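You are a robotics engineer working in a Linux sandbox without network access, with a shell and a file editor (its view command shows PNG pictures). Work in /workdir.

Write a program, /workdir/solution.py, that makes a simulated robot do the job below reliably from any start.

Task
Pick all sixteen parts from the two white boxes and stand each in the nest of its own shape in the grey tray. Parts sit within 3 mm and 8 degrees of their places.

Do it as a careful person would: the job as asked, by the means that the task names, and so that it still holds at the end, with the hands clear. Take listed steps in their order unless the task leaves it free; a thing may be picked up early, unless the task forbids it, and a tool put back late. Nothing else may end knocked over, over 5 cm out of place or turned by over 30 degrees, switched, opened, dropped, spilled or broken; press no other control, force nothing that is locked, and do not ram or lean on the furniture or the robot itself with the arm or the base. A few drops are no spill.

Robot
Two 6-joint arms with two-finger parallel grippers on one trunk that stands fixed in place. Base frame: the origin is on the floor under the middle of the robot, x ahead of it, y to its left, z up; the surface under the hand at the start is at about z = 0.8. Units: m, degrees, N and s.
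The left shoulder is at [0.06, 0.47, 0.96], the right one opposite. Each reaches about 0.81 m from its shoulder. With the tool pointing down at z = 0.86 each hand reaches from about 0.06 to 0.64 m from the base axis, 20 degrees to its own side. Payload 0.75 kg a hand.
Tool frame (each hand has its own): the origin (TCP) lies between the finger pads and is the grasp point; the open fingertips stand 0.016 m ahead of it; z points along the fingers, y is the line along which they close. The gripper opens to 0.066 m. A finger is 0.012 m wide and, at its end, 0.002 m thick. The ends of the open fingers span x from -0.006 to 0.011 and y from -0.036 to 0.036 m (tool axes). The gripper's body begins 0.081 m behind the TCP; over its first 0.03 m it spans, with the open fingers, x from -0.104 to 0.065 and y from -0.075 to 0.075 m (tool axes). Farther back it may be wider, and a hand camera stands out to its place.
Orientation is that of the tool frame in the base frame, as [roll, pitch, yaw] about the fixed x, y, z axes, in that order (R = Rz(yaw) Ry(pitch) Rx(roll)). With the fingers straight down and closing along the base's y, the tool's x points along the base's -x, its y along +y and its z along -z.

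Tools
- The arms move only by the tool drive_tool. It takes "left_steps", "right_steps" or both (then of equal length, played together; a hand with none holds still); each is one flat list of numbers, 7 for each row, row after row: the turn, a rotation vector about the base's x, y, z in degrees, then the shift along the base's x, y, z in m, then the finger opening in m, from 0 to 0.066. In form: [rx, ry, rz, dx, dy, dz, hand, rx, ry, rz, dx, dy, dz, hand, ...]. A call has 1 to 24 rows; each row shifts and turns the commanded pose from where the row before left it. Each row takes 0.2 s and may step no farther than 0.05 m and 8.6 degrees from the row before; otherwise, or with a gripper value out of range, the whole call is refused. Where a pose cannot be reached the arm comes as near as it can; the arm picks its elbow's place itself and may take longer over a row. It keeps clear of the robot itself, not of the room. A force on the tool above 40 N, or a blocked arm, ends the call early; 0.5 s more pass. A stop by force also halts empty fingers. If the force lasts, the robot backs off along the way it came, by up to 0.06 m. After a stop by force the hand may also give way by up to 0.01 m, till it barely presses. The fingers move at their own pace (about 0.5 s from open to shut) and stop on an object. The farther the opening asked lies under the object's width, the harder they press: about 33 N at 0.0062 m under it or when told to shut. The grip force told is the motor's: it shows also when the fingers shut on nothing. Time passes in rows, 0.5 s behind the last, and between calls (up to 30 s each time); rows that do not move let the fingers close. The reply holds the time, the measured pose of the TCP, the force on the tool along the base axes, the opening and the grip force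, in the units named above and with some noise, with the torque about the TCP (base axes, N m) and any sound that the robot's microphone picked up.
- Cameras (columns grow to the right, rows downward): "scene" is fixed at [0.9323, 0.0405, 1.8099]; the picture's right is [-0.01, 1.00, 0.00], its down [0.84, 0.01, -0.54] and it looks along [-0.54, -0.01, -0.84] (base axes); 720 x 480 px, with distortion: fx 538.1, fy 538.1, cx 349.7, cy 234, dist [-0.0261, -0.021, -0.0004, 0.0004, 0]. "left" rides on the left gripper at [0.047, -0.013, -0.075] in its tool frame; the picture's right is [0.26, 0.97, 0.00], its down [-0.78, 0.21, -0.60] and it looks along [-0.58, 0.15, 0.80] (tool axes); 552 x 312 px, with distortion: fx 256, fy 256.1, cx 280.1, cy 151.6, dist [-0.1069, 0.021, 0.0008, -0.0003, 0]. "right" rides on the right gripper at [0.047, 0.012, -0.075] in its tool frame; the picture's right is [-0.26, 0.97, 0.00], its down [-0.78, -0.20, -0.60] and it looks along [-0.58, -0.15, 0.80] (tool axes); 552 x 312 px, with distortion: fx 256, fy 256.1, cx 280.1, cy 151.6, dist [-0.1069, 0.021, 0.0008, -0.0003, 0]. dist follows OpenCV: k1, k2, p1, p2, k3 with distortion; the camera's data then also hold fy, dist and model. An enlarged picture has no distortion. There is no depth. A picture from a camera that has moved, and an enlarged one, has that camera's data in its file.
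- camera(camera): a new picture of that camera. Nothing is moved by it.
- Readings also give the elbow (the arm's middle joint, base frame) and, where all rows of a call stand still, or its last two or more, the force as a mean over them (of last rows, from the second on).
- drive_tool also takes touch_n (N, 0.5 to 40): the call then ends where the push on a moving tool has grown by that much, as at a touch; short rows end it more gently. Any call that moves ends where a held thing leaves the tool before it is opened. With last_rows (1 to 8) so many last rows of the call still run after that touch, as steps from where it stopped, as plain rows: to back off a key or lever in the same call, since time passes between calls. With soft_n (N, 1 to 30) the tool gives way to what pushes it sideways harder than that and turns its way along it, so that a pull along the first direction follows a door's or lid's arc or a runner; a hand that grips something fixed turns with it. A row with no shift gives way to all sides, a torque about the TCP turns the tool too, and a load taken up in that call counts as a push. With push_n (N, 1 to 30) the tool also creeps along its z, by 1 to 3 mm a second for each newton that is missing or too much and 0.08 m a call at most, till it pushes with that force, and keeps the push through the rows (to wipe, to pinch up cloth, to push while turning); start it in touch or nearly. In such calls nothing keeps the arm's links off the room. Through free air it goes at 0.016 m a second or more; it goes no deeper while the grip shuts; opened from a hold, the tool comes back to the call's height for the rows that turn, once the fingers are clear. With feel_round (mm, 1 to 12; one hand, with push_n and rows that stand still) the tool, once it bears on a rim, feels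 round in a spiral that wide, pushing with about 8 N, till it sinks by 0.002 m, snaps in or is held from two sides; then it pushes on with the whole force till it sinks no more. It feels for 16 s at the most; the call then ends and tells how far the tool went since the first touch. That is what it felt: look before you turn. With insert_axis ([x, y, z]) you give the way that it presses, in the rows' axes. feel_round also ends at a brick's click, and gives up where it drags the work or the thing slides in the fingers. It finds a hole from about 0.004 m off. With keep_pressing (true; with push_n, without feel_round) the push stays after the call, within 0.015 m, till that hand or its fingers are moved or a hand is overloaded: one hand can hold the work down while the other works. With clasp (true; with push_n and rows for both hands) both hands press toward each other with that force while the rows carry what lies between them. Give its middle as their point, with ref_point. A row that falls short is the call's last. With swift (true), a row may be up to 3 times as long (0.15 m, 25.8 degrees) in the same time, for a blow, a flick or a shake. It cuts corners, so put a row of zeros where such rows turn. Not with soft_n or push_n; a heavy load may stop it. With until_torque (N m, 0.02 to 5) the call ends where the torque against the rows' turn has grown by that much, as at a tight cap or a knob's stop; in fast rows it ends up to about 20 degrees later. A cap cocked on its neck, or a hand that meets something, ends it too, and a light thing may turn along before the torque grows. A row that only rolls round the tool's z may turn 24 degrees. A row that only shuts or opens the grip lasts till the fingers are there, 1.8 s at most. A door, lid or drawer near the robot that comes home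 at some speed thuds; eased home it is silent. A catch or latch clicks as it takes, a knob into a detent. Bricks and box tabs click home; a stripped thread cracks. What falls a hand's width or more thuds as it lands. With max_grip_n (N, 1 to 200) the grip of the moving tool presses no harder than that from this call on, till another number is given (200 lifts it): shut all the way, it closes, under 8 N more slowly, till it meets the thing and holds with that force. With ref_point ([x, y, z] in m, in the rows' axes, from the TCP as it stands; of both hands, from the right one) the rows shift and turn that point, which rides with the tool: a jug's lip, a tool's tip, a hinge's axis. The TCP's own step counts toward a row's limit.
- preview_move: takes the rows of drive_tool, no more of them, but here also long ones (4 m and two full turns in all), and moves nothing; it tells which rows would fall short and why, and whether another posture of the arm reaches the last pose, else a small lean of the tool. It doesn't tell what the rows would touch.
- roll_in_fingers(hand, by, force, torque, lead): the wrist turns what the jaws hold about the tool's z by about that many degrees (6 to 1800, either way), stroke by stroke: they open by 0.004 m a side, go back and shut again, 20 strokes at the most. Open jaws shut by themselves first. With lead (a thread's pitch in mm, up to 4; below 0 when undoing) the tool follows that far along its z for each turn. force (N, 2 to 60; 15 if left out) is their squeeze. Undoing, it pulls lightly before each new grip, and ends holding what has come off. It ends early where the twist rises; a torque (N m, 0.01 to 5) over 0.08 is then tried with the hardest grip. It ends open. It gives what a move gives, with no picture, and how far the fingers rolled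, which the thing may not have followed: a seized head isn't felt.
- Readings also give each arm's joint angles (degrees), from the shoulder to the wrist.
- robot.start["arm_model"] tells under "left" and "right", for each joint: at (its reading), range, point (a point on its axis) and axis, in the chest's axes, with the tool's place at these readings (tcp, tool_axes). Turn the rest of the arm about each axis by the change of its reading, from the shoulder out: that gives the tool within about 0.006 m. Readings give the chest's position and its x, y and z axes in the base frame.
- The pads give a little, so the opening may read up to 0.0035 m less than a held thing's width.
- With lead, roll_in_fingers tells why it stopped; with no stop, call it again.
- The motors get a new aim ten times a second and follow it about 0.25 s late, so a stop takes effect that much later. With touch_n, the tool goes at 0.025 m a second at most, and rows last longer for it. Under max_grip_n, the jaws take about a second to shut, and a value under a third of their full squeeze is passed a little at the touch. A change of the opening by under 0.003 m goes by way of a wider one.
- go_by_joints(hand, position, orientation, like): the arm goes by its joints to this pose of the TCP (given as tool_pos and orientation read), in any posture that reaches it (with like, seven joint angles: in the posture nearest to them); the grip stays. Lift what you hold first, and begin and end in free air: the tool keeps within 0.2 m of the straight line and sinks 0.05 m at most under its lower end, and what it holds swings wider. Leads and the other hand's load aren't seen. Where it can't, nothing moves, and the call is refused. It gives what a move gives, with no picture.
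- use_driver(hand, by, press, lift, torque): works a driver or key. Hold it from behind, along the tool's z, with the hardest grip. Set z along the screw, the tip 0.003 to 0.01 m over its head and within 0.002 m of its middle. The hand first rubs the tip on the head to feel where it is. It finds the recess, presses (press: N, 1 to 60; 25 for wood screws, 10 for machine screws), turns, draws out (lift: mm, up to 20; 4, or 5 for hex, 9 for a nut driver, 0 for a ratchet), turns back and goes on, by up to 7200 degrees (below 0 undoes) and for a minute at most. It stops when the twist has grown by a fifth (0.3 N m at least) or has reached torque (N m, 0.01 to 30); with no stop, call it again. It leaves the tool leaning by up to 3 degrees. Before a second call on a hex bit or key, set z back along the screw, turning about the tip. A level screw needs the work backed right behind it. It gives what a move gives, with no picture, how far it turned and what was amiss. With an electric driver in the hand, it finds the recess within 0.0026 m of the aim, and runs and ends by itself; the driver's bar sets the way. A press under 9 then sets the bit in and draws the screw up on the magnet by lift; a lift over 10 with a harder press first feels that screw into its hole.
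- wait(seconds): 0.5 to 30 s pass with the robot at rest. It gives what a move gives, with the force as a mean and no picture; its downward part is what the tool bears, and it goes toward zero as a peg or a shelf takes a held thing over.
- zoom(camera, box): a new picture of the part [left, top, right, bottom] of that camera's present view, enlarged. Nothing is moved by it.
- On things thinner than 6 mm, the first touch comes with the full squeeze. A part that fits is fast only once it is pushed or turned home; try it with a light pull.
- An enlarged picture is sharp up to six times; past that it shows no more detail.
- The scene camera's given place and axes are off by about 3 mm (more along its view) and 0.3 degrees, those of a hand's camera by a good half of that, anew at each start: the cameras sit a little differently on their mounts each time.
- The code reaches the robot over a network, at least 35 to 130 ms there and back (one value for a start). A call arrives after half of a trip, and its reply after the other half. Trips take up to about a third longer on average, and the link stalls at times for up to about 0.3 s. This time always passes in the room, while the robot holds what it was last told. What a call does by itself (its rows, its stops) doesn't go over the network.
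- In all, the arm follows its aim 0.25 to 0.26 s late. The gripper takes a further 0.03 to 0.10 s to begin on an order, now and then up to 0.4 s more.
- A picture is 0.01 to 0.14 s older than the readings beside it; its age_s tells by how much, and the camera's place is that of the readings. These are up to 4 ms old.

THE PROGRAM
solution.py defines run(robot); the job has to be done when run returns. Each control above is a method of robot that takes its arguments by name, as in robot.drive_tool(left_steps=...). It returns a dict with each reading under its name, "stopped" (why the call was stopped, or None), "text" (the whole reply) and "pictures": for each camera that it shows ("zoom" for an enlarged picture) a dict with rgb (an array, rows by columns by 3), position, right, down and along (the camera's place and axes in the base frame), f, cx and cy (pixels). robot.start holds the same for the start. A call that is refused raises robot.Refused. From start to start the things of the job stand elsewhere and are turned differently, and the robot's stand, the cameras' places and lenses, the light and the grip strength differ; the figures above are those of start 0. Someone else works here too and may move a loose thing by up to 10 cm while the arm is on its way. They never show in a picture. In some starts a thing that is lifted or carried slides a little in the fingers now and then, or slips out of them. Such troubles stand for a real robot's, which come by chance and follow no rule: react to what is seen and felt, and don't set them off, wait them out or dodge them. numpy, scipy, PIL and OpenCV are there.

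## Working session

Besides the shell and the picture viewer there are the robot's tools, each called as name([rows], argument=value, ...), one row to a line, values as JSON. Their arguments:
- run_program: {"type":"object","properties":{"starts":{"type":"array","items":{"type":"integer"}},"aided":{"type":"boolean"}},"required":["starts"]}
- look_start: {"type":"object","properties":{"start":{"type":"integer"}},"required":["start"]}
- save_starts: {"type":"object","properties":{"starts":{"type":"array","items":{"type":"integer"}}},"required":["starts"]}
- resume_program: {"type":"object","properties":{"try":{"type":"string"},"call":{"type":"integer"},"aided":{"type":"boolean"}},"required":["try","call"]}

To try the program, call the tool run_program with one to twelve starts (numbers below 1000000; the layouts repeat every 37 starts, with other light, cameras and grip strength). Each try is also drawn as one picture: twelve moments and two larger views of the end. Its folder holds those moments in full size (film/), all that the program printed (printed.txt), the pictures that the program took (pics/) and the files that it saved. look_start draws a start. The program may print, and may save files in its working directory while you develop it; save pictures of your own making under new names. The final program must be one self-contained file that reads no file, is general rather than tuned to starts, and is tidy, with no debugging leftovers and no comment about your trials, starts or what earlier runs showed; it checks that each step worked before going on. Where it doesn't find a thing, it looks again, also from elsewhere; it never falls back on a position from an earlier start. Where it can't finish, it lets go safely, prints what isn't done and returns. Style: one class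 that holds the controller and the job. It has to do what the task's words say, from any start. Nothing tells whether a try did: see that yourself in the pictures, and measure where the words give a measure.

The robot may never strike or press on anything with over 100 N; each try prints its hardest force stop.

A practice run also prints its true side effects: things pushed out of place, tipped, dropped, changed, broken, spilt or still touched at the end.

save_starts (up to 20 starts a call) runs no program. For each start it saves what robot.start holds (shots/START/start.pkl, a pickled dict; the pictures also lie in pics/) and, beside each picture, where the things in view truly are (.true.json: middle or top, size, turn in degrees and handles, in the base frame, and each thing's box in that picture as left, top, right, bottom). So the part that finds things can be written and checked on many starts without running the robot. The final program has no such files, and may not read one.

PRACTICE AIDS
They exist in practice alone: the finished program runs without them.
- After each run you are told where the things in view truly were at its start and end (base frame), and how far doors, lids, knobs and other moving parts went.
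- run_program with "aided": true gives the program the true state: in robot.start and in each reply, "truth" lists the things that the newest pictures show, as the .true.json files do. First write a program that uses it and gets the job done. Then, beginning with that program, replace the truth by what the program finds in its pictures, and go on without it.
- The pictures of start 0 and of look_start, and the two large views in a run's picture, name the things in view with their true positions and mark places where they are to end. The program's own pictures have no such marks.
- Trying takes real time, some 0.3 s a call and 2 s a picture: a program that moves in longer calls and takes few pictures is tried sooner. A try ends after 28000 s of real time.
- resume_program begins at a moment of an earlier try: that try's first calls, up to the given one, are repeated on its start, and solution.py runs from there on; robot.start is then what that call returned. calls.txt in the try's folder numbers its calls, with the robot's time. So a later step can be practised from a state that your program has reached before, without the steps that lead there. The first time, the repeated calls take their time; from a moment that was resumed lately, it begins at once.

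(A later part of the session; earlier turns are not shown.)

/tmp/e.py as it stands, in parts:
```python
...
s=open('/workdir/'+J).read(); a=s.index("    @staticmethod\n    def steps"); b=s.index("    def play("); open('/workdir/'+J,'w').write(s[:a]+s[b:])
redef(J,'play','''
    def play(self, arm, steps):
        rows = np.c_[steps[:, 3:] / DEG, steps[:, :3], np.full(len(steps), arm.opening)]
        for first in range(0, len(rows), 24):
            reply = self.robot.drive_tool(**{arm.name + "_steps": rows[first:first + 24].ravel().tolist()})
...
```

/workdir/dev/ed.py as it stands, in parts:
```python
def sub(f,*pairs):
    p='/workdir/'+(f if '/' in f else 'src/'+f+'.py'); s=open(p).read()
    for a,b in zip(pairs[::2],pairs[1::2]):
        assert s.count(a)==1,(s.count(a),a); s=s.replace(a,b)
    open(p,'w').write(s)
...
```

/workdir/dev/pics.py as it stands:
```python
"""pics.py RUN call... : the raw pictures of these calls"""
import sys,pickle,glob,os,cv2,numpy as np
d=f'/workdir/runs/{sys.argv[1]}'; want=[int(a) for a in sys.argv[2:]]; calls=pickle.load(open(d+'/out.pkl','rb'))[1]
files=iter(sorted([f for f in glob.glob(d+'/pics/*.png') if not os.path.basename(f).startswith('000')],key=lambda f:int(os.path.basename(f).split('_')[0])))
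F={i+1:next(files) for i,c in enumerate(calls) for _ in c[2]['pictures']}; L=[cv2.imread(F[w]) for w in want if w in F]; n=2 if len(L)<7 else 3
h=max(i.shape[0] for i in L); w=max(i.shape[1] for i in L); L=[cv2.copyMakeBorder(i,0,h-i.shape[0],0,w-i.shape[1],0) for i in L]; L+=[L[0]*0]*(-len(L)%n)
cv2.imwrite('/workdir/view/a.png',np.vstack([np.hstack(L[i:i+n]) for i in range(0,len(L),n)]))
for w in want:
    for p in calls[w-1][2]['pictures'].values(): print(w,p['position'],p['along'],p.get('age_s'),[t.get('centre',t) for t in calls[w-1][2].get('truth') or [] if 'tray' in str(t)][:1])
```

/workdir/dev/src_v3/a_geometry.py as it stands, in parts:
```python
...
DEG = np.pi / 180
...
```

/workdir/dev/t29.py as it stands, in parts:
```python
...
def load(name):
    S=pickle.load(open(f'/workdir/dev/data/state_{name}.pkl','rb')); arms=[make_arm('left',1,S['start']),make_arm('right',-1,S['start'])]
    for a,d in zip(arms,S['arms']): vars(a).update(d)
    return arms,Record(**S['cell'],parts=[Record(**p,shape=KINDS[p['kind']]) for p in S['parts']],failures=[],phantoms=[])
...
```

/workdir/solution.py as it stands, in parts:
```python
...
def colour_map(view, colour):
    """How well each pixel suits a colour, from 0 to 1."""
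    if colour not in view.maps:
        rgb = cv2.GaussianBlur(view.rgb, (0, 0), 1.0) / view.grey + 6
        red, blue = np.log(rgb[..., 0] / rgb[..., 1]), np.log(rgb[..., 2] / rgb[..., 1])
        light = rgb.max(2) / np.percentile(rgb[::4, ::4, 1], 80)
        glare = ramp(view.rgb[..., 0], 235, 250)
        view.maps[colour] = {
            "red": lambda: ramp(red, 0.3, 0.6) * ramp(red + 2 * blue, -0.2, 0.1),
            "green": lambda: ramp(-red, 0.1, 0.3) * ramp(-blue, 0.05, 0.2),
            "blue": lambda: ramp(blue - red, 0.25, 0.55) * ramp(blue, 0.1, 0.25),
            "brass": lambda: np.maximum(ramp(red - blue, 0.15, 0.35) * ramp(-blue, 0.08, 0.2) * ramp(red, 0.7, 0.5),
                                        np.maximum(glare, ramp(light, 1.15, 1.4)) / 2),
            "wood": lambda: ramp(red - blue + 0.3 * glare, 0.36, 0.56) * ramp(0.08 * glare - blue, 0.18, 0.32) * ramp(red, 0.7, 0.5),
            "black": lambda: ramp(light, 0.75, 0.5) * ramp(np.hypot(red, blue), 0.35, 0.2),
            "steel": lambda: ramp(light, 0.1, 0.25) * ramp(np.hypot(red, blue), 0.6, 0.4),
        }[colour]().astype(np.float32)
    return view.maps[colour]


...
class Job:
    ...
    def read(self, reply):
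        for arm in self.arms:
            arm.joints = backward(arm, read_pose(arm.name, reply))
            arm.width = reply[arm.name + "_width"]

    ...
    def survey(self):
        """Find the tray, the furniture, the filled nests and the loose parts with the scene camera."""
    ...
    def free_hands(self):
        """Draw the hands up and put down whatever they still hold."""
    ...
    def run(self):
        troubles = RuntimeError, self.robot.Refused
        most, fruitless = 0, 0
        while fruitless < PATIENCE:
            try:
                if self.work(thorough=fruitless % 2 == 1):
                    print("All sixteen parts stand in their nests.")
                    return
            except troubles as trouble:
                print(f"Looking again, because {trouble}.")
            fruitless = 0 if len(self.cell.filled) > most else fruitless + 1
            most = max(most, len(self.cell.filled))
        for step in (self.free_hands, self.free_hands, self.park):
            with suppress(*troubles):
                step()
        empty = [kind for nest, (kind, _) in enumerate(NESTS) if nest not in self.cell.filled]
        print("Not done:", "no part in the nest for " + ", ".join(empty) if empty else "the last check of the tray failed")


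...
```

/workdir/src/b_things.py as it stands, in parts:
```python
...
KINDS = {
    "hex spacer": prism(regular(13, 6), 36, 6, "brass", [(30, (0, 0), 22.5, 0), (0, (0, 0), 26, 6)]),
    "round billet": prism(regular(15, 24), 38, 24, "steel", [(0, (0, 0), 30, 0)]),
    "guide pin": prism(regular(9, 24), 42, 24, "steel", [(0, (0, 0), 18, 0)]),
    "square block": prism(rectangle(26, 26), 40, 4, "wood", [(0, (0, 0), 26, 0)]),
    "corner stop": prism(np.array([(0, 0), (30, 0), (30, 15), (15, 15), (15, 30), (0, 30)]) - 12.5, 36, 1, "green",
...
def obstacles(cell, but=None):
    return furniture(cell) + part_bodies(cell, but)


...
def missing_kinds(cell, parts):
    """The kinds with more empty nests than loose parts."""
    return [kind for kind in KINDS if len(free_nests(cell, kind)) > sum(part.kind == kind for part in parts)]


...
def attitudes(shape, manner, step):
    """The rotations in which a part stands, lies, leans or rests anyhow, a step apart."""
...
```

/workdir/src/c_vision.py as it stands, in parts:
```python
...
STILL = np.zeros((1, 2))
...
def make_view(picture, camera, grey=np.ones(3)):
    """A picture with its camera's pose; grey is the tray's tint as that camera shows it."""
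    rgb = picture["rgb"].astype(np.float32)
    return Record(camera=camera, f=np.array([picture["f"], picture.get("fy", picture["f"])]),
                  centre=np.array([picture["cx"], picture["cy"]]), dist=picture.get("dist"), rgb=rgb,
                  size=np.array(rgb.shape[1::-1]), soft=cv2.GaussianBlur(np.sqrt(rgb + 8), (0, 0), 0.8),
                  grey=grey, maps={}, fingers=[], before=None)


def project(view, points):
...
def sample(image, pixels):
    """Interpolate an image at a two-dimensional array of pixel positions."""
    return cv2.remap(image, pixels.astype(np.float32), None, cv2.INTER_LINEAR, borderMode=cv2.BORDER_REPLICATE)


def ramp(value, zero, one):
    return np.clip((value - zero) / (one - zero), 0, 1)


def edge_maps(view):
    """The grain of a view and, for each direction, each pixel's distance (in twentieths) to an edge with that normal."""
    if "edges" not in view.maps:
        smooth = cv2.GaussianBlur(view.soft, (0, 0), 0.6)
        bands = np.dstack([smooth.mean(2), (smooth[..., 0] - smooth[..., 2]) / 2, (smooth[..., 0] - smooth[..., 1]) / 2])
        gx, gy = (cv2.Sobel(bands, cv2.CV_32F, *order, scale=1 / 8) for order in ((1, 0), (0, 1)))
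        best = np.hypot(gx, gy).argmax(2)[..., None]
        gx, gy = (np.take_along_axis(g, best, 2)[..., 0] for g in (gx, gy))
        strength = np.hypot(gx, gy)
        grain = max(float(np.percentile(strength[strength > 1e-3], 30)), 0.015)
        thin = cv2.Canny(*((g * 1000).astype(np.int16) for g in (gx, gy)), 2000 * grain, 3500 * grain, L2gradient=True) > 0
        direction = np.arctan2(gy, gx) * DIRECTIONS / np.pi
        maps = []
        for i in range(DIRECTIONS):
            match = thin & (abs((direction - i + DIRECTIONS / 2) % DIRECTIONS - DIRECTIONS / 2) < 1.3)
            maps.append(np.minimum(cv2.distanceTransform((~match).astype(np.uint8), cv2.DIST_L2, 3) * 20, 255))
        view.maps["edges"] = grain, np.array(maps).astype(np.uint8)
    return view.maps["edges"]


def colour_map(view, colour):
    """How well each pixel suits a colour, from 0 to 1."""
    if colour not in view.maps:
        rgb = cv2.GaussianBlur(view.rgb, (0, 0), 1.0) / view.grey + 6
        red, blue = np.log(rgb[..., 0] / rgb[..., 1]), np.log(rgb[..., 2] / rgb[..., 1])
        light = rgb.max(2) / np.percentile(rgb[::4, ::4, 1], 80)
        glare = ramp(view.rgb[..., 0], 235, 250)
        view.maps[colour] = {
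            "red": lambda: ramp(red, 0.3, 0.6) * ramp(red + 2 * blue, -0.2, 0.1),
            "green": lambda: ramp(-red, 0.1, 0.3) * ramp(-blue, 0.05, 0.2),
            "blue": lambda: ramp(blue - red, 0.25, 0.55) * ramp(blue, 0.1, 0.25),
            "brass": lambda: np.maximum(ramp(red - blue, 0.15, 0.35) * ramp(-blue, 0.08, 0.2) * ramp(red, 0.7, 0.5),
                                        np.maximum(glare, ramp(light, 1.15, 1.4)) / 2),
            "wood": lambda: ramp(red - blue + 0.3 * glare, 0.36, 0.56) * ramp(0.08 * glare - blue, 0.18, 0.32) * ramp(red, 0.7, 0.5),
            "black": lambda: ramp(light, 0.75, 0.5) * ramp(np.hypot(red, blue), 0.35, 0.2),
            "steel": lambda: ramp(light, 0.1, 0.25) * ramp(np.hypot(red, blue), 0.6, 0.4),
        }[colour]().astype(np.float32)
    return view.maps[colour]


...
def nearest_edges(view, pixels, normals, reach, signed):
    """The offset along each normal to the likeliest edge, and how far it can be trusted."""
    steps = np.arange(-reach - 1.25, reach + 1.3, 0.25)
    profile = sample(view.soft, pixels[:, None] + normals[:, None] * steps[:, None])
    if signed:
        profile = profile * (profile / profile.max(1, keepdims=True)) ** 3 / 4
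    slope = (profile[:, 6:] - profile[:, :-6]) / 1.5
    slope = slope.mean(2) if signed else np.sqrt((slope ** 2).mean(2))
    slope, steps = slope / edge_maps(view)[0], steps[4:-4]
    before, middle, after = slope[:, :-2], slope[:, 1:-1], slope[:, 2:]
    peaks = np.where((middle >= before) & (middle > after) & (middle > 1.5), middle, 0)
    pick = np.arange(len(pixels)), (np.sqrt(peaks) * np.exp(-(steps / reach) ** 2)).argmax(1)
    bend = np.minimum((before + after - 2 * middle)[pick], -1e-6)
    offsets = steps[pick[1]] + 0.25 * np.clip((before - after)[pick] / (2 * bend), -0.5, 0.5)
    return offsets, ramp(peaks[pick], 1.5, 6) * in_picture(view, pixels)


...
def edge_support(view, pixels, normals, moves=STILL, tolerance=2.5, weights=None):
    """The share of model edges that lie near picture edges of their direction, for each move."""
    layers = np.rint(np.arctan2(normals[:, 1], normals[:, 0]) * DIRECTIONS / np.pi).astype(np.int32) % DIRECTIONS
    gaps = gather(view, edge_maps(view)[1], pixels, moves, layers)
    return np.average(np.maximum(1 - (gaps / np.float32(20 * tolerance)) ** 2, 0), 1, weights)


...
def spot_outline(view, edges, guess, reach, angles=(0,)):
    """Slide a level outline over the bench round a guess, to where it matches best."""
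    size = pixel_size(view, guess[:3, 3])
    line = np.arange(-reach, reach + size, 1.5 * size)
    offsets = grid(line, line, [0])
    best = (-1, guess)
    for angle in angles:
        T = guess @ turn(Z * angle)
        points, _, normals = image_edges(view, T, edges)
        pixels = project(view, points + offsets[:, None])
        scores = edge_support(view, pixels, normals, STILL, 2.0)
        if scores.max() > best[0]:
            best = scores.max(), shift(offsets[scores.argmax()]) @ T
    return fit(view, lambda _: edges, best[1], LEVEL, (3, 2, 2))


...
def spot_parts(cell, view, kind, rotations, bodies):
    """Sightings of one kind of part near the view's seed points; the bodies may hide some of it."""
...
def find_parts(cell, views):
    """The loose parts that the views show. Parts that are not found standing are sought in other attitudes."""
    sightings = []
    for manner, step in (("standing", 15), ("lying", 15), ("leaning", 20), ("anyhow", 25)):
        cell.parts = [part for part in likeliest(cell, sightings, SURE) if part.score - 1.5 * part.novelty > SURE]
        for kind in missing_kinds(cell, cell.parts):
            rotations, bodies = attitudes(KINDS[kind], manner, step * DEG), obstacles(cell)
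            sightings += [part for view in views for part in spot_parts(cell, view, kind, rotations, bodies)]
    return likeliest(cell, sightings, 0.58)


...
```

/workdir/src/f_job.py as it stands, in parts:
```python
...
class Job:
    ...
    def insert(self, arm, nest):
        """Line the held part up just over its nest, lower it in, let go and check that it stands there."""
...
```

```bash
cd /workdir && for d in runs/023_*; do echo $d; ls -la --time-style=full-iso $d | awk '{print $5,$7,$9}' | tr '\n' ';'; echo; tail -3 $d/printed.txt | cut -c1-200; done; grep -h "END rss" runs/02*/log.txt; cat dev/debug_tail.py | head -80
```

```text
runs/023_start22
  ;4096 01:11:50.660514531 .;4096 01:12:46.984517224 ..;12288 01:38:45.169112308 .link;11660 01:27:23.536559129 log.txt;4096 01:21:09.536761746 pics;63 01:18:58.440534982 printed.txt;96896 01:11:49.437511204 solution.py;
Looking again, because the round billet is not in the fingers.
runs/023_start27
  ;4096 01:11:52.208514605 .;4096 01:12:46.984517224 ..;4096 01:22:18.580544550 .link;3054 01:22:05.436543921 log.txt;4096 01:22:13.748544319 pics;29 01:16:57.778481107 printed.txt;96896 01:11:50.877211020 solution.py;
Looking again, because drop.
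runs/023_start29
  ;4096 01:12:49.748517356 .;4096 01:12:46.984517224 ..;12288 01:21:09.620541253 .link;7758 01:22:39.532545551 log.txt;4096 01:21:09.618346207 pics;93 01:18:26.388533450 printed.txt;96896 01:12:46.998690957 solution.py;
Looking again, because the hex spacer is not where it was seen.
Looking again, because drop.
runs/023_start32
  ;4096 01:11:51.988514595 .;4096 01:12:46.984517224 ..;12288 01:38:45.237570990 .link;7376 01:38:45.228591718 log.txt;12288 01:22:05.456543922 pics;124 01:19:02.664535184 printed.txt;96896 01:11:50.578180914 solution.py;
Looking again, because the round billet is not where it was seen.
Looking again, because drop.
Looking again, because drop.
runs/023_start33
  ;4096 01:11:50.220514510 .;4096 01:12:46.984517224 ..;4096 01:20:06.848538252 .link;4232 01:19:37.796536863 log.txt;4096 01:20:06.845629749 pics;122 01:19:31.844536579 printed.txt;96896 01:11:48.619470645 solution.py;
Looking again, because drop.
Looking again, because drop.
Looking again, because the hex spacer is not where it was seen.
runs/023_start34
  ;4096 02:02:54.244660990 .;4096 01:12:46.984517224 ..;11803 00:00:00.000000000 calls.txt;4096 02:02:54.192660987 film;1653725 00:00:00.000000000 film.png;40973 02:01:47.492657799 log.txt;4285161 02:01:47.456657797 out.pkl;20480 02:01:45.372657697 pics;259 02:01:47.436657796 printed.txt;96896 01:12:45.563082798 solution.py;
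Looking again, because drop.
Looking again, because drop.
All sixteen parts stand in their nests.
[508 764s c93] END rss 776
[523 692s c60] END rss 549
[545 817s c160] END rss 884
[1097 1881s c1004] END rss 868
[496 697s c81] END rss 742
[532 780s c100] END rss 527
[63 216s c85] END rss 646
[658 934s c180] END rss 759
[1075 1976s c2650] END rss 961
[925 1718s c2266] END rss 878
[617 1061s c1117] END rss 811
[926 1350s c386] END rss 802
[581 981s c433] END rss 790


# ======== development only
import pickle as _pk, time as _tm, traceback as _tb, os as _os
cv2.setNumThreads(1)
np.set_printoptions(suppress=True, linewidth=200, precision=1)
_D = Record(calls=[], t=0.0, truth=None, log=None, stop=LIMIT, t0=_tm.process_time(), n=0, fits=None, recent=[], found=[], cache=[], hook=None)
def _log(*a):
    s = f"[{len(_D.calls)} {_D.t:.0f}s c{_tm.process_time()-_D.t0:.0f}] " + " ".join(f"{x:.2f}" if isinstance(x, (float, np.floating)) else str(x) for x in a)
    if _D.log: _D.log.write(s + "\n"); _D.log.flush()
class _Rec:
    def __init__(s, r): s.r, s.start, s.Refused = r, r.start, r.Refused
    def __getattr__(s, name):
        def f(**kw):
            r = getattr(s.r, name)(**kw)
            c = dict(r); c["pictures"] = {k: {a: b for a, b in p.items() if a != "rgb"} for k, p in (r.get("pictures") or {}).items()}
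            _D.calls.append((name, kw, c)); _D.t = r.get("time_s", _D.t)
            if r.get("pictures"): _D.truth = r.get("truth")
            if name == "drive_tool":
                if r["stopped"] or any(not l.startswith(("left_", "right_", "chest", "time_s")) and "joints allow" not in l for l in r["text"].split("\n")): _log("  REPLY", r["stopped"], [l for l in r["text"].split("\n") if not l.startswith(("left_", "right_", "chest", "time_s")) and "joints allow" not in l])
                _D.last = r
            return r
        return f
def _d(A, B): d = difference(A, B); return np.r_[d[:3] / MM, d[3:] / DEG]
def _wrap(owner, name, after=None, before=None):
    old = getattr(owner, name) if owner else globals()[name]
    def new(*a, **k):
        b = before(*a, **k) if before else None
        try: r = old(*a, **k)
        except RuntimeError as e:
            if not getattr(e, "seen", 0): _log("FAIL", name, e, _sc()); e.seen = 1
            raise
        if after: after(r, b, *a, **k)
        return r
    setattr(owner, name, new) if owner else globals().__setitem__(name, new)
def _sc():
    s = '/'.join(f'{100*f.score:.0f}' for f in _D.recent[-2:]); _D.recent = []; return s
def _mp(r, b, *a, **k):
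    _D.fits = r; _D.recent = _D.recent[-1:] + [r]
    if _D.hook: _D.hook("match", r, a, k)
_wrap(None, "match_part", _mp)
_wrap(None, "tray_support", lambda r, b, *a: (setattr(_D, "sup", r), _D.hook and _D.hook("tray", r, a, {})))
_wrap(None, "learn_errors", lambda r, b, arm, cam: _log("calib", arm.name, b, _D.sup[0], _D.sup[1]), lambda arm, cam: _d(cam, true_pose(arm, arm.joints) @ lens(arm)))
_wrap(None, "is_seated", lambda r, b, view, tray, nest: (r or nest in _D.job.cell.filled) and _log("  seated", nest, NESTS[nest][0], r, _sc(), _d(_D.fits.pose, seat(tray, nest))[[0, 1, 5]]))
_wrap(Job, "survey", lambda r, b, s: _log("SURVEY tray", s.cell.tray[:2, 3] / MM, "filled", len(s.cell.filled), "; ".join(f"{p.kind[:5]} {p.pose[0,3]/MM:.0f},{p.pose[1,3]/MM:.0f} t{tilt(p.pose)/DEG:.0f} s{p.score*100:.0f}" for p in s.cell.parts), "MISSING", missing_kinds(s.cell, s.cell.parts)))
def _tr(s, m):
    _D.n += 1
    if _D.n > _D.stop: raise SystemExit
    _log("MOVE", m.arm.name, m.part.kind, m.part.pose[:2, 3] / MM, "nest", m.nest, "w", round(m.grip.width / MM), "cost", m.start.cost, m.end.cost, "lean", [round(tilt(e.pose @ m.grip.pose) / DEG) for e in (m.start, m.end)], "q5", [round(backward(m.arm, e.pose @ m.grip.pose)[5] / DEG) for e in (m.start, m.end)])
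_wrap(Job, "transfer", None, _tr)
_wrap(Job, "see_part", lambda r, b, s, arm, p, w: _log("  part", _sc(), _d(p.pose, b)), lambda s, arm, p, w: p.pose)
_wrap(Job, "see_load", lambda r, b, s, arm, *a, **k: _log("  load", _sc(), _d(arm.load.held, b), "w", arm.width / MM), lambda s, arm, *a, **k: arm.load.held)
def _st(r, b, s, arm, view, tray, nest):
    x = ""
    if arm.load:
        P = true_pose(arm, arm.joints) @ arm.load.held; G = nearest_twin(arm.load.shape, seat(r, nest), P); f = shift(-Z * np.sign(P[2, 2]) * arm.load.shape.height / 2)
        x = f"miss {_d(P @ f, G @ f) - [0, 0, 13.3, 0, 0, 0]}"; _D.goal = G @ f, f
    _log("  tray", _D.sup[0], _D.sup[1], _d(seat(r, nest), seat(tray, nest))[[0, 1, 2, 5]], x)
_wrap(Job, "see_tray", _st)
def _sr(r, b, s, arm, target, pace=0.4, pressing=False):
    if pressing and hasattr(_D, "goal"): _log("  PRESS", _d(true_pose(arm, arm.joints) @ arm.load.held @ _D.goal[1], _D.goal[0]) - [0, 0, 13.3, 0, 0, 0], "F", _D.last[arm.name + "_ft_force"])
    else: _log("  steer", _d(true_pose(arm, arm.joints), target))
_wrap(Job, "steer", _sr)
_wrap(Job, "drive", lambda r, b, s, arm, path, pace, learning: pace == 0.1 and _log("  DRAG", _d(true_pose(arm, arm.joints), true_pose(arm, path[-1])), _D.last[arm.name + "_ft_force"]))
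_wrap(Job, "travel", lambda r, b, s, arm, target: _log("  travel", _d(true_pose(arm, arm.joints), target)))
_fp = find_parts
def find_parts(*a):
    r = [Record(**p, shape=KINDS[p["kind"]]) for p in _D.cache.pop(0)] if _D.cache else _fp(*a)
    _D.found.append([{k: v for k, v in vars(p).items() if k != "shape"} for p in r]); _D.recent = []
    return r
for _n in ("work", "approach", "pick", "insert", "set_down"): _wrap(Job, _n)
def run(robot):
    _D.log = _D.log or open("log.txt", "w")
    try:
        _D.job = Job(_Rec(robot)); _D.job.run()
    except SystemExit: pass
    finally:
        if not _D.hook: _pk.dump((robot.start, _D.calls, _D.found), open("out.pkl", "wb"))
        _log("END rss", __import__("resource").getrusage(0).ru_maxrss // 1024)
```

```bash
cd /workdir && python - <<'E'
import glob
from PIL import Image
for f in sorted(glob.glob('runs/023_start34/pics/*.png'))[:18]: print(f.split('/')[-1], Image.open(f).size, end='; ')
E
echo; cat dev/replay.py; cat dev/S; dev/S 023_start34 0 2000 150 | head -70
```

```text
000_left.png (552, 312); 000_right.png (552, 312); 000_scene.png (720, 480); 005_scene.png (720, 480); 006_zoom.png (720, 482); 007_zoom.png (720, 482); 008_zoom.png (720, 482); 009_zoom.png (720, 482); 010_zoom.png (720, 482); 011_zoom.png (720, 482); 012_zoom.png (720, 482); 013_zoom.png (720, 482); 014_zoom.png (720, 482); 015_zoom.png (720, 482); 016_zoom.png (720, 482); 017_zoom.png (720, 482); 018_zoom.png (720, 482); 022_left.png (552, 312); 
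"""replay.py RUN call [call...] : replays a logged run with its own solution.py and draws what was fitted at these picture calls"""
import sys,pickle,runpy,glob,cv2,numpy as np,os
run=sys.argv[1]; want=[int(a) for a in sys.argv[2:]]; d=f'/workdir/runs/{run}'
st,calls,found=pickle.load(open(d+'/out.pkl','rb')); G={'__name__':'x'}; exec(compile(open(os.environ.get('SRC',d+'/solution.py')).read(),'solution.py','exec'),G)
D=G['_D']; ims={}; files=iter(sorted([f for f in glob.glob(d+'/pics/*.png') if not os.path.basename(f).startswith('000')],key=lambda f:int(os.path.basename(f).split('_')[0])))
class R:
    start=st; Refused=KeyError; i=0
    def __getattr__(s,name):
        def f(**kw):
            if s.i>=max(want): raise SystemExit
            n,k,r=calls[s.i]; s.i+=1; assert n==name,(s.i,n,name); r=dict(r)
            r['pictures']={c:{**p,'rgb':cv2.imread(next(files))[:,:,::-1].copy()} for c,p in r['pictures'].items()}
            return r
        return f
def dots(im,px,col):
    for a in px:
        if abs(a).max()<5e3: cv2.circle(im,tuple(int(round(x*16)) for x in a),14,col,-1,cv2.LINE_AA,4)
def hook(kind,r,a,k):
    n=len(D.calls)
    if n not in want: return
    v=a[0]; im=ims.setdefault(n,(255*(v.rgb[:,:,::-1]/255.)**.8).astype(np.uint8).copy())
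    if kind=='match' and r and im.shape==v.rgb.shape: dots(im,G['image_edges'](v,r.pose,G['visible_edges'](v,a[1],r.pose,a[5] if len(a)>5 else ())[0])[1],(0,255,0))
    if kind=='tray' and r[0]: dots(im,G['image_edges'](v,a[1],G['nest_edges'](*a))[1],(0,0,255))
    cv2.putText(im,str(n),(3,im.shape[0]-5),0,.6,(255,0,255),2)
D.hook=hook; D.cache=found; D.log=open('/tmp/replay.txt','w'); G['run'](R())
L=list(ims.values()); n=2 if len(L)<7 else 3
h=max(i.shape[0] for i in L); w=max(i.shape[1] for i in L); L=[cv2.copyMakeBorder(i,0,h-i.shape[0],0,w-i.shape[1],0) for i in L]; L+=[L[0]*0]*(-len(L)%n)
cv2.imwrite('/workdir/view/a.png',np.vstack([np.hstack(L[i:i+n]) for i in range(0,len(L),n)]))
#!/bin/bash
# S RUN [from] : surveys (first parts), moves, drops and failures
awk -F'[[ ]' -v a=${2:-0} -v b=${3:-99999} '$2>=a && $2<=b' /workdir/runs/$1/log.txt | grep "SURVEY\|MOVE\|FAIL\|DROP" | grep -v "drive drop" | sed -E 's/ [0-9]+s c[0-9]+\]//; s/ +/ /g; s/tray \[[^]]*\] //; s/ q5.*//; s/\(stopped in row ([0-9]+) \([a-z]+ hand\):/\1/; s/; the commanded.*//; s/([0-9])\.[0-9]+ ([0-9]+)\.[0-9]+ lean/\1 \2 lean/' | cut -c1-${4:-125}
[17 SURVEY filled 0 guide 373,406 t0 s97; clamp 278,-168 t0 s93; corne 396,258 t0 s92; feed 356,-515 t0 s89; clamp 500,260 t0 s88; squar 463,-379 t0 s
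[45 MOVE left round billet [279.1 169.4] nest 5 w 30 cost 0 0 lean [0, 0]
[63 MOVE right hex spacer [ 271.6 -324.4] nest 2 w 22 cost 0 0 lean [0, 0]
[84 MOVE right pusher head [ 414.8 -392.5] nest 3 w 16 cost 0 0 lean [0, 0]
[102 MOVE right square block [ 378.6 -330.4] nest 6 w 26 cost 0 0 lean [0, 0]
[120 MOVE left hex spacer [286.7 16.2] nest 10 w 22 cost 0 0 lean [0, 0]
[139 MOVE right square block [ 463. -379.4] nest 7 w 26 cost 0 0 lean [0, 0]
[158 FAIL insert the square block is not seen standing in its nest 
[174 SURVEY filled 6 guide 373,406 t0 s96; corne 396,258 t0 s93; clamp 278,-168 t0 s93; hex s 519,62 t0 s89; feed 356,-515 t0 s88; clamp 500,260 t0 s8
[174 MOVE left guide pin [489.3 199. ] nest 9 w 18 cost 0 0 lean [8, 7]
[184 DROP guide pin [0.4095, 0.012, 0.9087] edge 154
[201 SURVEY filled 6 guide 373,406 t0 s97; clamp 278,-168 t0 s93; corne 396,258 t0 s93; clamp 500,260 t0 s89; hex s 519,62 t0 s89; feed 356,-515 t0 s8
[201 MOVE left guide pin [417. 24.9] nest 1 w 18 cost 29 16 lean [35, 60]
[243 SURVEY filled 7 guide 373,406 t0 s97; clamp 278,-168 t0 s93; corne 396,258 t0 s92; clamp 500,260 t0 s90; hex s 519,62 t0 s88; feed 356,-515 t0 s8
[243 MOVE left guide pin [372.6 405.7] nest 9 w 18 cost 0 0 lean [7, 7]
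[261 MOVE right corner stop [ 585.4 -234.2] nest 0 w 30 cost 0 0 lean [7, 7]
[280 MOVE right feed cam [ 355.5 -514.8] nest 11 w 25 cost 0 0 lean [0, 0]
[300 MOVE right clamp wedge [ 278.1 -168. ] nest 4 w 26 cost 1 0 lean [15, 15]
[318 MOVE left hex spacer [519.1 62.1] nest 13 w 22 cost 4 3 lean [22, 22]
[339 MOVE left clamp wedge [499.8 260. ] nest 14 w 32 cost 8 1 lean [15, 15]
[357 MOVE left round billet [495.7 341.6] nest 8 w 30 cost 8 2 lean [15, 15]
[366 DROP round billet [0.4242, -0.0202, 0.9071] edge 168
[383 SURVEY filled 13 corne 396,258 t0 s91; feed 320,-380 t0 s87; round 527,114 t59 s83 MISSING []
[383 MOVE left corner stop [396. 258.5] nest None w 30 cost 0 0 lean [0, 0]
[398 MOVE right corner stop [285.5 -0.6] nest 12 w 30 cost 0 0 lean [0, 0]
[417 MOVE right feed cam [ 320.4 -379.5] nest None w 25 cost 8 0 lean [0, 0]
[433 MOVE left feed cam [284.7 0.5] nest 15 w 25 cost 0 0 lean [7, 7]
[465 MOVE left round billet [526.6 114.4] nest None w 30 cost 14 0 lean [32, 0]
[474 DROP round billet [0.38, 0.2026, 0.8822] edge 124
[491 SURVEY filled 15 round 502,182 t90 s80 MISSING []
[491 MOVE left round billet [502.1 182.5] nest None w 30 cost 22 0 lean [35, 0]
[501 DROP round billet [0.4624, 0.1988, 0.8866] edge 206
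[518 SURVEY filled 15 round 341,241 t89 s93 MISSING []
[518 MOVE left round billet [340.8 241. ] nest None w 38 cost 14 0 lean [25, 0]
[533 MOVE left round billet [373.7 200.4] nest 8 w 30 cost 16 7 lean [53, 37]
[542 DROP round billet [0.4014, 0.1746, 0.8966] edge 145
[559 SURVEY filled 15 round 417,216 t0 s109 MISSING []
[559 MOVE left round billet [417.5 215.6] nest 8 w 30 cost 0 2 lean [15, 15]
[581 SURVEY filled 16 MISSING []
```

```bash
cd /workdir && cp -r src dev/src_v4 && cat dev/ed.py && python - <<'E'
import sys; sys.path.insert(0,'dev')
from ed import *
sub('c_vision','''    rgb = picture["rgb"].astype(np.float32)
    return Record(camera=camera, f=np.array([picture["f"], picture.get("fy", picture["f"])]),
                  centre=np.array([picture["cx"], picture["cy"]]), dist=picture.get("dist"), rgb=rgb,
                  size=np.array(rgb.shape[1::-1]), soft=cv2.GaussianBlur(np.sqrt(rgb + 8), (0, 0), 0.8),
                  grey=grey, maps={}, fingers=[], before=None)
''','''    return Record(camera=camera, f=np.array([picture["f"], picture.get("fy", picture["f"])]),
                  centre=np.array([picture["cx"], picture["cy"]]), dist=picture.get("dist"), rgb=picture["rgb"],
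                  size=np.array(picture["rgb"].shape[1::-1]), grey=grey, maps={}, fingers=[], before=None)
''',
'''def edge_maps(view):
''','''def softened(view):
    """A view's picture, smoothed and scaled so that its grain is alike in light and shade."""
    if "soft" not in view.maps:
        view.maps["soft"] = cv2.GaussianBlur(np.sqrt(np.float32(view.rgb) + 8), (0, 0), 0.8)
    return view.maps["soft"]


def edge_maps(view):
''',
'cv2.GaussianBlur(view.soft, (0, 0), 0.6)','cv2.GaussianBlur(softened(view), (0, 0), 0.6)',
'cv2.GaussianBlur(view.rgb, (0, 0), 1.0) / view.grey + 6','cv2.GaussianBlur(np.float32(view.rgb), (0, 0), 1.0) / np.float32(view.grey) + 6',
'glare = ramp(view.rgb[..., 0], 235, 250)','glare = ramp(np.float32(view.rgb[..., 0]), 235, 250)',
'sample(view.soft, pixels','sample(softened(view), pixels',
'''        for kind in missing_kinds(cell, cell.parts):
            rotations, bodies = attitudes(KINDS[kind], manner, step * DEG), obstacles(cell)
            sightings += [part for view in views for part in spot_parts(cell, view, kind, rotations, bodies)]
''','''        wanted, bodies = {kind: attitudes(KINDS[kind], manner, step * DEG) for kind in missing_kinds(cell, cell.parts)}, obstacles(cell)
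        for view in views:
            sightings += [part for kind, rotations in wanted.items() for part in spot_parts(cell, view, kind, rotations, bodies)]
            for searched in (view, view.before or view):
                searched.maps.clear()  # they take much memory
''',
'''        pixels = project(view, points + offsets[:, None])
        scores = edge_support(view, pixels, normals, STILL, 2.0)
''','''        scores = np.concatenate([edge_support(view, project(view, points + row[:, None]), normals, STILL, 2.0)
                                 for row in np.split(offsets, len(line))])
''')
E
grep -n "\.rgb\|\.soft" src/*.py dev/debug_tail.py | cut -c1-170; cat build.sh
```

```text
def sub(f,*pairs):
    p='/workdir/'+(f if '/' in f else 'src/'+f+'.py'); s=open(p).read()
    for a,b in zip(pairs[::2],pairs[1::2]):
        assert s.count(a)==1,(s.count(a),a); s=s.replace(a,b)
    open(p,'w').write(s)
def redef(f,name,text):
    """replace a function or method by name"""
    import re
    p='/workdir/'+(f if '/' in f else 'src/'+f+'.py'); s=open(p).read(); m=re.search(r'^( *)def '+name+r'\(',s,re.M); ind=m.group(1)
    e=re.compile(r'\n+(?=\n {0,%d}[^ \n])|\n*\Z'%len(ind)).search(s,m.end())
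    open(p,'w').write(s[:m.start()]+text.strip('\n')+s[e.start():])
src/c_vision.py:57:        view.maps["soft"] = cv2.GaussianBlur(np.sqrt(np.float32(view.rgb) + 8), (0, 0), 0.8)
src/c_vision.py:84:        rgb = cv2.GaussianBlur(np.float32(view.rgb), (0, 0), 1.0) / np.float32(view.grey) + 6
src/c_vision.py:87:        glare = ramp(np.float32(view.rgb[..., 0]), 235, 250)
src/c_vision.py:240:    light = top_view(view, np.log(view.rgb.mean(2) + 8), low, high, TRAY_Z, step)
src/c_vision.py:307:    tint = np.median(sample(view.rgb, pixels[in_picture(view, pixels)][None])[0], 0)
#!/bin/bash
# ./build.sh        -> final solution.py ; ./build.sh N -> with logging, stops after N transfers
cd /workdir; cat src/[a-z]_*.py > solution.py
[ -n "$1" ] && sed "s/stop=LIMIT/stop=$1/" dev/debug_tail.py >> solution.py
python3 -c "import runpy; runpy.run_path('solution.py')" && wc -l solution.py
```

```bash
cd /workdir && sed -i "s/j=G\['Job'\](R()); j.survey()/j=G['Job'](R()); j.free_hands(); j.survey()/" dev/mem.py; export OMP_NUM_THREADS=1; python dev/mem.py 020_start95 2>&1 | tail -4 & python dev/mem.py 019_start60 > /tmp/m2 2>&1; wait; tail -4 /tmp/m2
```

```text
    _, score, _, (column, row) = cv2.minMaxLoc(cv2.matchTemplate(marks, kernel, cv2.TM_CCORR))
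                                               ~~~~~~~~~~~~~~~~~^^^^^^^^^^^^^^^^^^^^^^^^^^^^^
cv2.error: OpenCV(4.12.0) /io/opencv/modules/imgproc/src/templmatch.cpp:1168: error: (-215:Assertion failed) (depth == CV_8U || depth == CV_32F) && type == _templ.type() && _img.dims() <= 2 in function 'matchTemplate'

    _, score, _, (column, row) = cv2.minMaxLoc(cv2.matchTemplate(marks, kernel, cv2.TM_CCORR))
                                               ~~~~~~~~~~~~~~~~~^^^^^^^^^^^^^^^^^^^^^^^^^^^^^
cv2.error: OpenCV(4.12.0) /io/opencv/modules/imgproc/src/templmatch.cpp:1168: error: (-215:Assertion failed) (depth == CV_8U || depth == CV_32F) && type == _templ.type() && _img.dims() <= 2 in function 'matchTemplate'
```

```bash
cd /workdir && sed -i "s/np.log(view.rgb.mean(2) + 8)/np.log(np.float32(view.rgb).mean(2) + 8)/" src/c_vision.py; ./build.sh; export OMP_NUM_THREADS=1; python dev/mem.py 020_start95 2>&1 | tail -4 & python dev/mem.py 019_start60 > /tmp/m2 2>&1; wait; tail -4 /tmp/m2
```

```text
1768 solution.py
module peak 89 anon 45 cpu 0
survey peak 184 anon 132 cpu 18
16 0.0
planned peak 184 anon 133 cpu 72
module peak 90 anon 45 cpu 0
survey peak 182 anon 130 cpu 18
16 0.0
planned peak 183 anon 131 cpu 49
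```

```bash
cd /workdir && dev/L 023_start34 150 175 | cut -c1-150 | head -30; python dev/pics.py 023_start34 158
```

```text
[150 load 90/91 [ 0. -0. -0. 0. 0.1 -0. ] w 24.70
[150 tray 152 0.87 [ 0.3 0.1 0. -0. ] miss [-0.2 -0.5 42.7 -0.1 0.2 0.2]
[151 steer [ 0.6 0.2 0.2 0.2 -0. 0.3]
[152 load 89/92 [ 0.1 0.1 -0. -0. 0.1 0.1] w 24.70
[152 tray 149 0.86 [ 0.1 -0.2 0.1 0. ] miss [ 0.5 0.3 4. -0. -0. 0.2]
[153 PRESS [ 0.6 0.5 -9. -0. -0. 0.1] F [0.5, 0.5, 1.8]
[154 load 87/87 [-0. 0. 0. -0. -0.2 -0. ] w 24.70
[154 tray 153 0.87 [-0. -0.1 -0. -0. ] miss [ 0.6 0.7 -9. 0.1 -0. 0.2]
[155 PRESS [ 0.8 1.2 -13.8 0.2 -0.1 0.2] F [0.1, 0.1, 7.4]
[157 steer [ 0.2 0.4 0.6 -0.1 -0. -0.2]
[158 tray 192 0.88 [-0.1 0.4 -0.1 0.1] 
[158 seated 7 square block False 0 [0. 0. 0.]
[158 FAIL insert the square block is not seen standing in its nest 
[160 travel [-1.3 0.2 0.9 -0.1 -0.3 -0.2]
[162 seated 2 hex spacer True 0/71 [-0.5 0.5 1.9]
[162 seated 3 pusher head True 87 [0.5 0.6 0.5]
[162 seated 5 round billet True 0/74 [-0.5 0.3 -0.3]
[162 seated 6 square block True 86 [-0.4 -0.1 0.4]
[162 seated 7 square block True 86 [0.6 0.6 0.8]
[162 seated 10 hex spacer True 0/66 [-0.9 0.3 0. ]
[174 SURVEY tray [405.5 -40.4] filled 6 guide 373,406 t0 s96; corne 396,258 t0 s93; clamp 278,-168 t0 s93; hex s 519,62 t0 s89; feed 356,-515 t0 s88; 
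[174 MOVE left guide pin [489.3 199. ] nest 9 w 18 cost 0.22 0.22 lean [8, 7] q5 [3, 8]
[175 travel [ 1.1 -0.6 2. -0.2 -0.2 0. ]
158 [ 0.4017 -0.1426  0.9815] [ 0.1411  0.5675 -0.8112] 0.038 [[0.41, -0.04, 0.811]]
```

View /workdir/view/a.png

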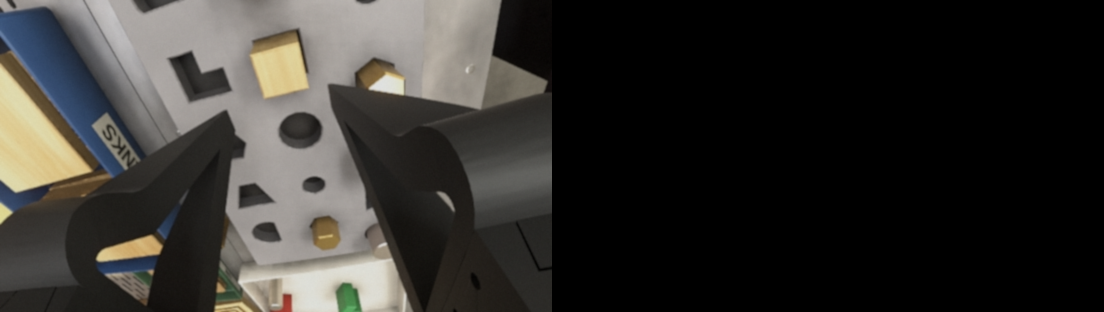

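```bash
cd /workdir && cat dev/pics.py | head -20; python - <<'E'
import cv2,numpy as np
im=cv2.imread('/workdir/view/a.png')[:,:,::-1].astype(float)
print(im[50:90,262:298].mean((0,1)), im[100:110,250:290].mean((0,1)))
E
grep -h "not seen standing\|not seen in the fingers" runs/019_*/log.txt runs/02*/log.txt | cut -c1-120; grep -c "not where it was seen" runs/019_*/log.txt runs/020*/log.txt
```

```text
"""pics.py RUN call... : the raw pictures of these calls"""
import sys,pickle,glob,os,cv2,numpy as np
d=f'/workdir/runs/{sys.argv[1]}'; want=[int(a) for a in sys.argv[2:]]; calls=pickle.load(open(d+'/out.pkl','rb'))[1]
files=iter(sorted([f for f in glob.glob(d+'/pics/*.png') if not os.path.basename(f).startswith('000')],key=lambda f:int(os.path.basename(f).split('_')[0])))
F={i+1:next(files) for i,c in enumerate(calls) for _ in c[2]['pictures']}; L=[cv2.imread(F[w]) for w in want if w in F]; n=2 if len(L)<7 else 3
h=max(i.shape[0] for i in L); w=max(i.shape[1] for i in L); L=[cv2.copyMakeBorder(i,0,h-i.shape[0],0,w-i.shape[1],0) for i in L]; L+=[L[0]*0]*(-len(L)%n)
cv2.imwrite('/workdir/view/a.png',np.vstack([np.hstack(L[i:i+n]) for i in range(0,len(L),n)]))
for w in want:
    for p in calls[w-1][2]['pictures'].values(): print(w,p['position'],p['along'],p.get('age_s'),[t.get('centre',t) for t in calls[w-1][2].get('truth') or [] if 'tray' in str(t)][:1])
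[221.37222222 203.68819444 147.06527778] [152.225  146.8725 143.5025]
[357 540s c173] FAIL insert the hex spacer is not seen standing in its nest 
[451 695s c226] FAIL insert the corner stop is not seen standing in its nest 
[619 965s c375] FAIL insert the guide pin is not seen standing in its nest 
[428 617s c209] FAIL see_load the hex spacer is not seen in the fingers 0/0
[159 254s c98] FAIL insert the pusher head is not seen standing in its nest 
[229 368s c154] FAIL insert the hex spacer is not seen standing in its nest 
[317 516s c216] FAIL insert the corner stop is not seen standing in its nest 
[508 772s c284] FAIL insert the round billet is not seen standing in its nest 
[575 874s c341] FAIL insert the feed cam is not seen standing in its nest 
[313 404s c53] FAIL insert the guide pin is not seen standing in its nest 
[202 286s c54] FAIL insert the hex spacer is not seen standing in its nest 
[657 1130s c1194] FAIL insert the pusher head is not seen standing in its nest 
[427 678s c389] FAIL see_load the pusher head is not seen in the fingers 0/39
[432 684s c389] FAIL see_load the pusher head is not seen in the fingers 0/39
[158 241s c35] FAIL insert the square block is not seen standing in its nest 
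runs/019_start38/log.txt:3
runs/019_start39/log.txt:0
runs/019_start58/log.txt:1
runs/019_start60/log.txt:3
runs/019_start65/log.txt:1
runs/020_start41/log.txt:1
runs/020_start53/log.txt:0
runs/020_start56/log.txt:1
runs/020_start61/log.txt:4
runs/020_start76/log.txt:1
runs/020_start95/log.txt:0
```

```bash
cd /workdir && for r in runs/01[6-9]_* runs/02*; do [ -f $r/log.txt ] && awk '/MOVE/{sq=($0~/square/)} /SURVEY/{sq=0} sq&&/  part /{n=split($5,a,"/"); printf "p%s ",a[n]} sq&&/seated.*square/&&!d{n=split($9,a,"/"); printf "S%s ",a[n]; sq=0}' $r/log.txt; done | fold -w 200; echo; python dev/pics.py 023_start34 5 >/dev/null
```

```text
p87 p92 S86 p88 p91 p95 S84 S85 p92 p90 p92 S84 p62 p96 p97 S84 p88 p88 S82 p89 p87 S84 p84 p89 S86 p92 p87 S89 p91 p93 S77 p90 p91 p83 p90 p93 S79 p86 p91 S82 p86 p86 S86 p84 p89 S77 p79 p85 S88 p80 
p82 S77 p84 p91 S76 p83 p88 p82 p82 p87 S79 p85 p90 S82 p90 p94 S77 p84 p87 S75 p86 p84 S79 p56 p89 S54 p89 p81 S84 p87 p92 S86 p88 p77 S83 p87 p88 S81 p87 p91 p93 p87 p84 S80 p89 p83 S82 S84 p91 p92 
S79 p91 p91 S84 p83 p87 S84 p87 p92 S89 p89 p93 S85 p86 p89 S83 p90 p93 S88 p86 p81 S82 p88 p93 S84 S85 p90 p91 S83 p84 p90 S81 p80 p84 S81 p89 p91 S82 p83 p84 p92 S72 p83 p95 S74 p87 p93 S82 p86 p89 
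S75 p81 p88 p90 p92 p93 p87 p84 S83 p86 p89 p93 S87 p90 p95 p89 p87 p81 S82 p88 p87 p92 S81 p88 p93 S81 p89 p90 S0 
```

View /workdir/runs/023_start34/pics/005_scene.png

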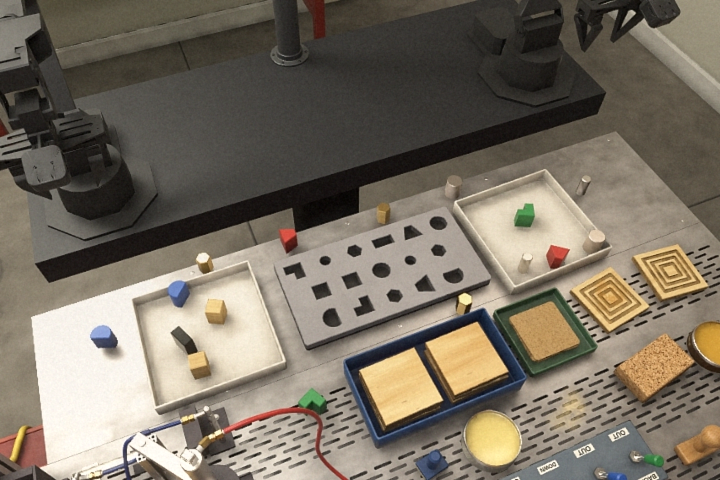

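```bash
cd /workdir && python - <<'E'
import sys; sys.path.insert(0,'dev')
from ed import *
sub('c_vision','ramp(red - blue + 0.3 * glare, 0.36, 0.56)','ramp(red - blue + 0.3 * glare + 0.12 * bright, 0.36, 0.56)',
 'glare = ramp(np.float32(view.rgb[..., 0]), 235, 250)','glare, bright = ramp(np.float32(view.rgb[..., 0]), 235, 250), ramp(light, 1.15, 1.4)',
 '''ramp(red, 0.7, 0.5),
                                        np.maximum(glare, ramp(light, 1.15, 1.4)) / 2),''','''ramp(red, 0.7, 0.5),
                                        np.maximum(glare, bright) / 2),''',
 '''lambda: ramp(red - blue + 0.3 * glare + 0.12 * bright, 0.36, 0.56) * ramp(0.08 * glare - blue, 0.18, 0.32) * ramp(red, 0.7, 0.5),''',
 '''lambda: (ramp(red - blue + 0.3 * glare + 0.12 * bright, 0.36, 0.56)
                             * ramp(0.08 * glare - blue, 0.18, 0.32) * ramp(red, 0.7, 0.5)),''')
sub('f_job','troubles = RuntimeError, self.robot.Refused','troubles = RuntimeError, ValueError, cv2.error, self.robot.Refused')
E
./build.sh; cat > dev/surv.py <<'E'
"""surv.py RUN... : first survey on logged pictures with the present solution.py, against what the run found"""
import sys,pickle,glob,cv2,numpy as np,os,time
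cv2.setNumThreads(1); G={'__name__':'x'}; exec(compile(open('/workdir/solution.py').read().split('# ======== development')[0],'solution.py','exec'),G)
for d in sys.argv[1:]:
    if not os.path.exists(d+'/out.pkl'): continue
    st,calls,found=pickle.load(open(d+'/out.pkl','rb'))
    files=iter(sorted([f for f in glob.glob(d+'/pics/*.png') if not os.path.basename(f).startswith('000')],key=lambda f:int(os.path.basename(f).split('_')[0])))
    class R:
        start=st; Refused=KeyError; i=0
        def __getattr__(s,name):
            def f(**kw):
                if name=='wait' and calls[s.i][0]!=name: return st
                n,k,r=calls[s.i]; s.i+=1; assert n==name,(s.i,n,name); r=dict(r)
                r['pictures']={c:{**p,'rgb':cv2.imread(next(files))[:,:,::-1].copy()} for c,p in r['pictures'].items()}
                return r
            return f
    try: j=G['Job'](R()); j.free_hands(); j.survey()
    except AssertionError as e: print(d[5:],'skip'); continue
    P=j.cell.parts
    print(d[5:],len(P),len(found[0]),round(1000*max(min([np.linalg.norm((p.pose-q['pose'])[:3,3]) for q in found[0] if q['kind']==p.kind]+[1]) for p in P)),[round(100*p.score) for p in P if p.kind=='square block'],[round(100*p['score']) for p in found[0] if p['kind']=='square block'],flush=True)
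E
export OMP_NUM_THREADS=1; python dev/surv.py runs/019_* runs/022_* runs/023_start34 > /tmp/m1 2>&1 & python dev/surv.py runs/020_* runs/018_* > /tmp/m2 2>&1; wait; cat /tmp/m1 /tmp/m2
```

```text
1769 solution.py
019_start38 16 16 0 [90, 85] [90, 84]
019_start39 15 15 0 [89] [89]
019_start58 16 16 0 [88, 86] [88, 86]
019_start60 16 16 0 [88, 83] [88, 83]
019_start65 16 16 0 [87, 86] [87, 86]
022_start10 16 16 0 [92, 92] [92, 92]
022_start13 16 16 0 [92, 87] [92, 87]
022_start15 16 16 0 [92, 90] [92, 90]
022_start17 16 16 0 [88, 87] [88, 87]
022_start18 16 16 0 [91, 87] [91, 87]
023_start34 16 16 0 [88, 87] [88, 87]
020_start41 16 16 0 [90, 65] [90, 65]
020_start53 16 16 0 [83, 82] [83, 82]
020_start56 16 16 0 [93, 77] [93, 77]
020_start61 16 16 0 [87, 84] [87, 84]
020_start76 16 16 0 [90, 84] [90, 84]
020_start95 16 16 0 [91, 82] [91, 82]
Traceback (most recent call last):
  File "/workdir/dev/surv.py", line 17, in <module>
    try: j=G['Job'](R()); j.free_hands(); j.survey()
           ~~~~~~~~^^^^^
  File "solution.py", line 1329, in __init__
    self.arms = [make_arm("left", 1, robot.start), make_arm("right", -1, robot.start)]
                 ~~~~~~~~^^^^^^^^^^^^^^^^^^^^^^^^
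  File "solution.py", line 869, in make_arm
    mount=inverse(read_pose(name, start)) @ camera_pose(start["pictures"][name]), grey=np.ones(3),
                                                        ~~~~~~~~~~~~~~~~~^^^^^^
KeyError: 'left'
```

```bash
cd /workdir && ./build.sh 80
```

```text
1848 solution.py
```

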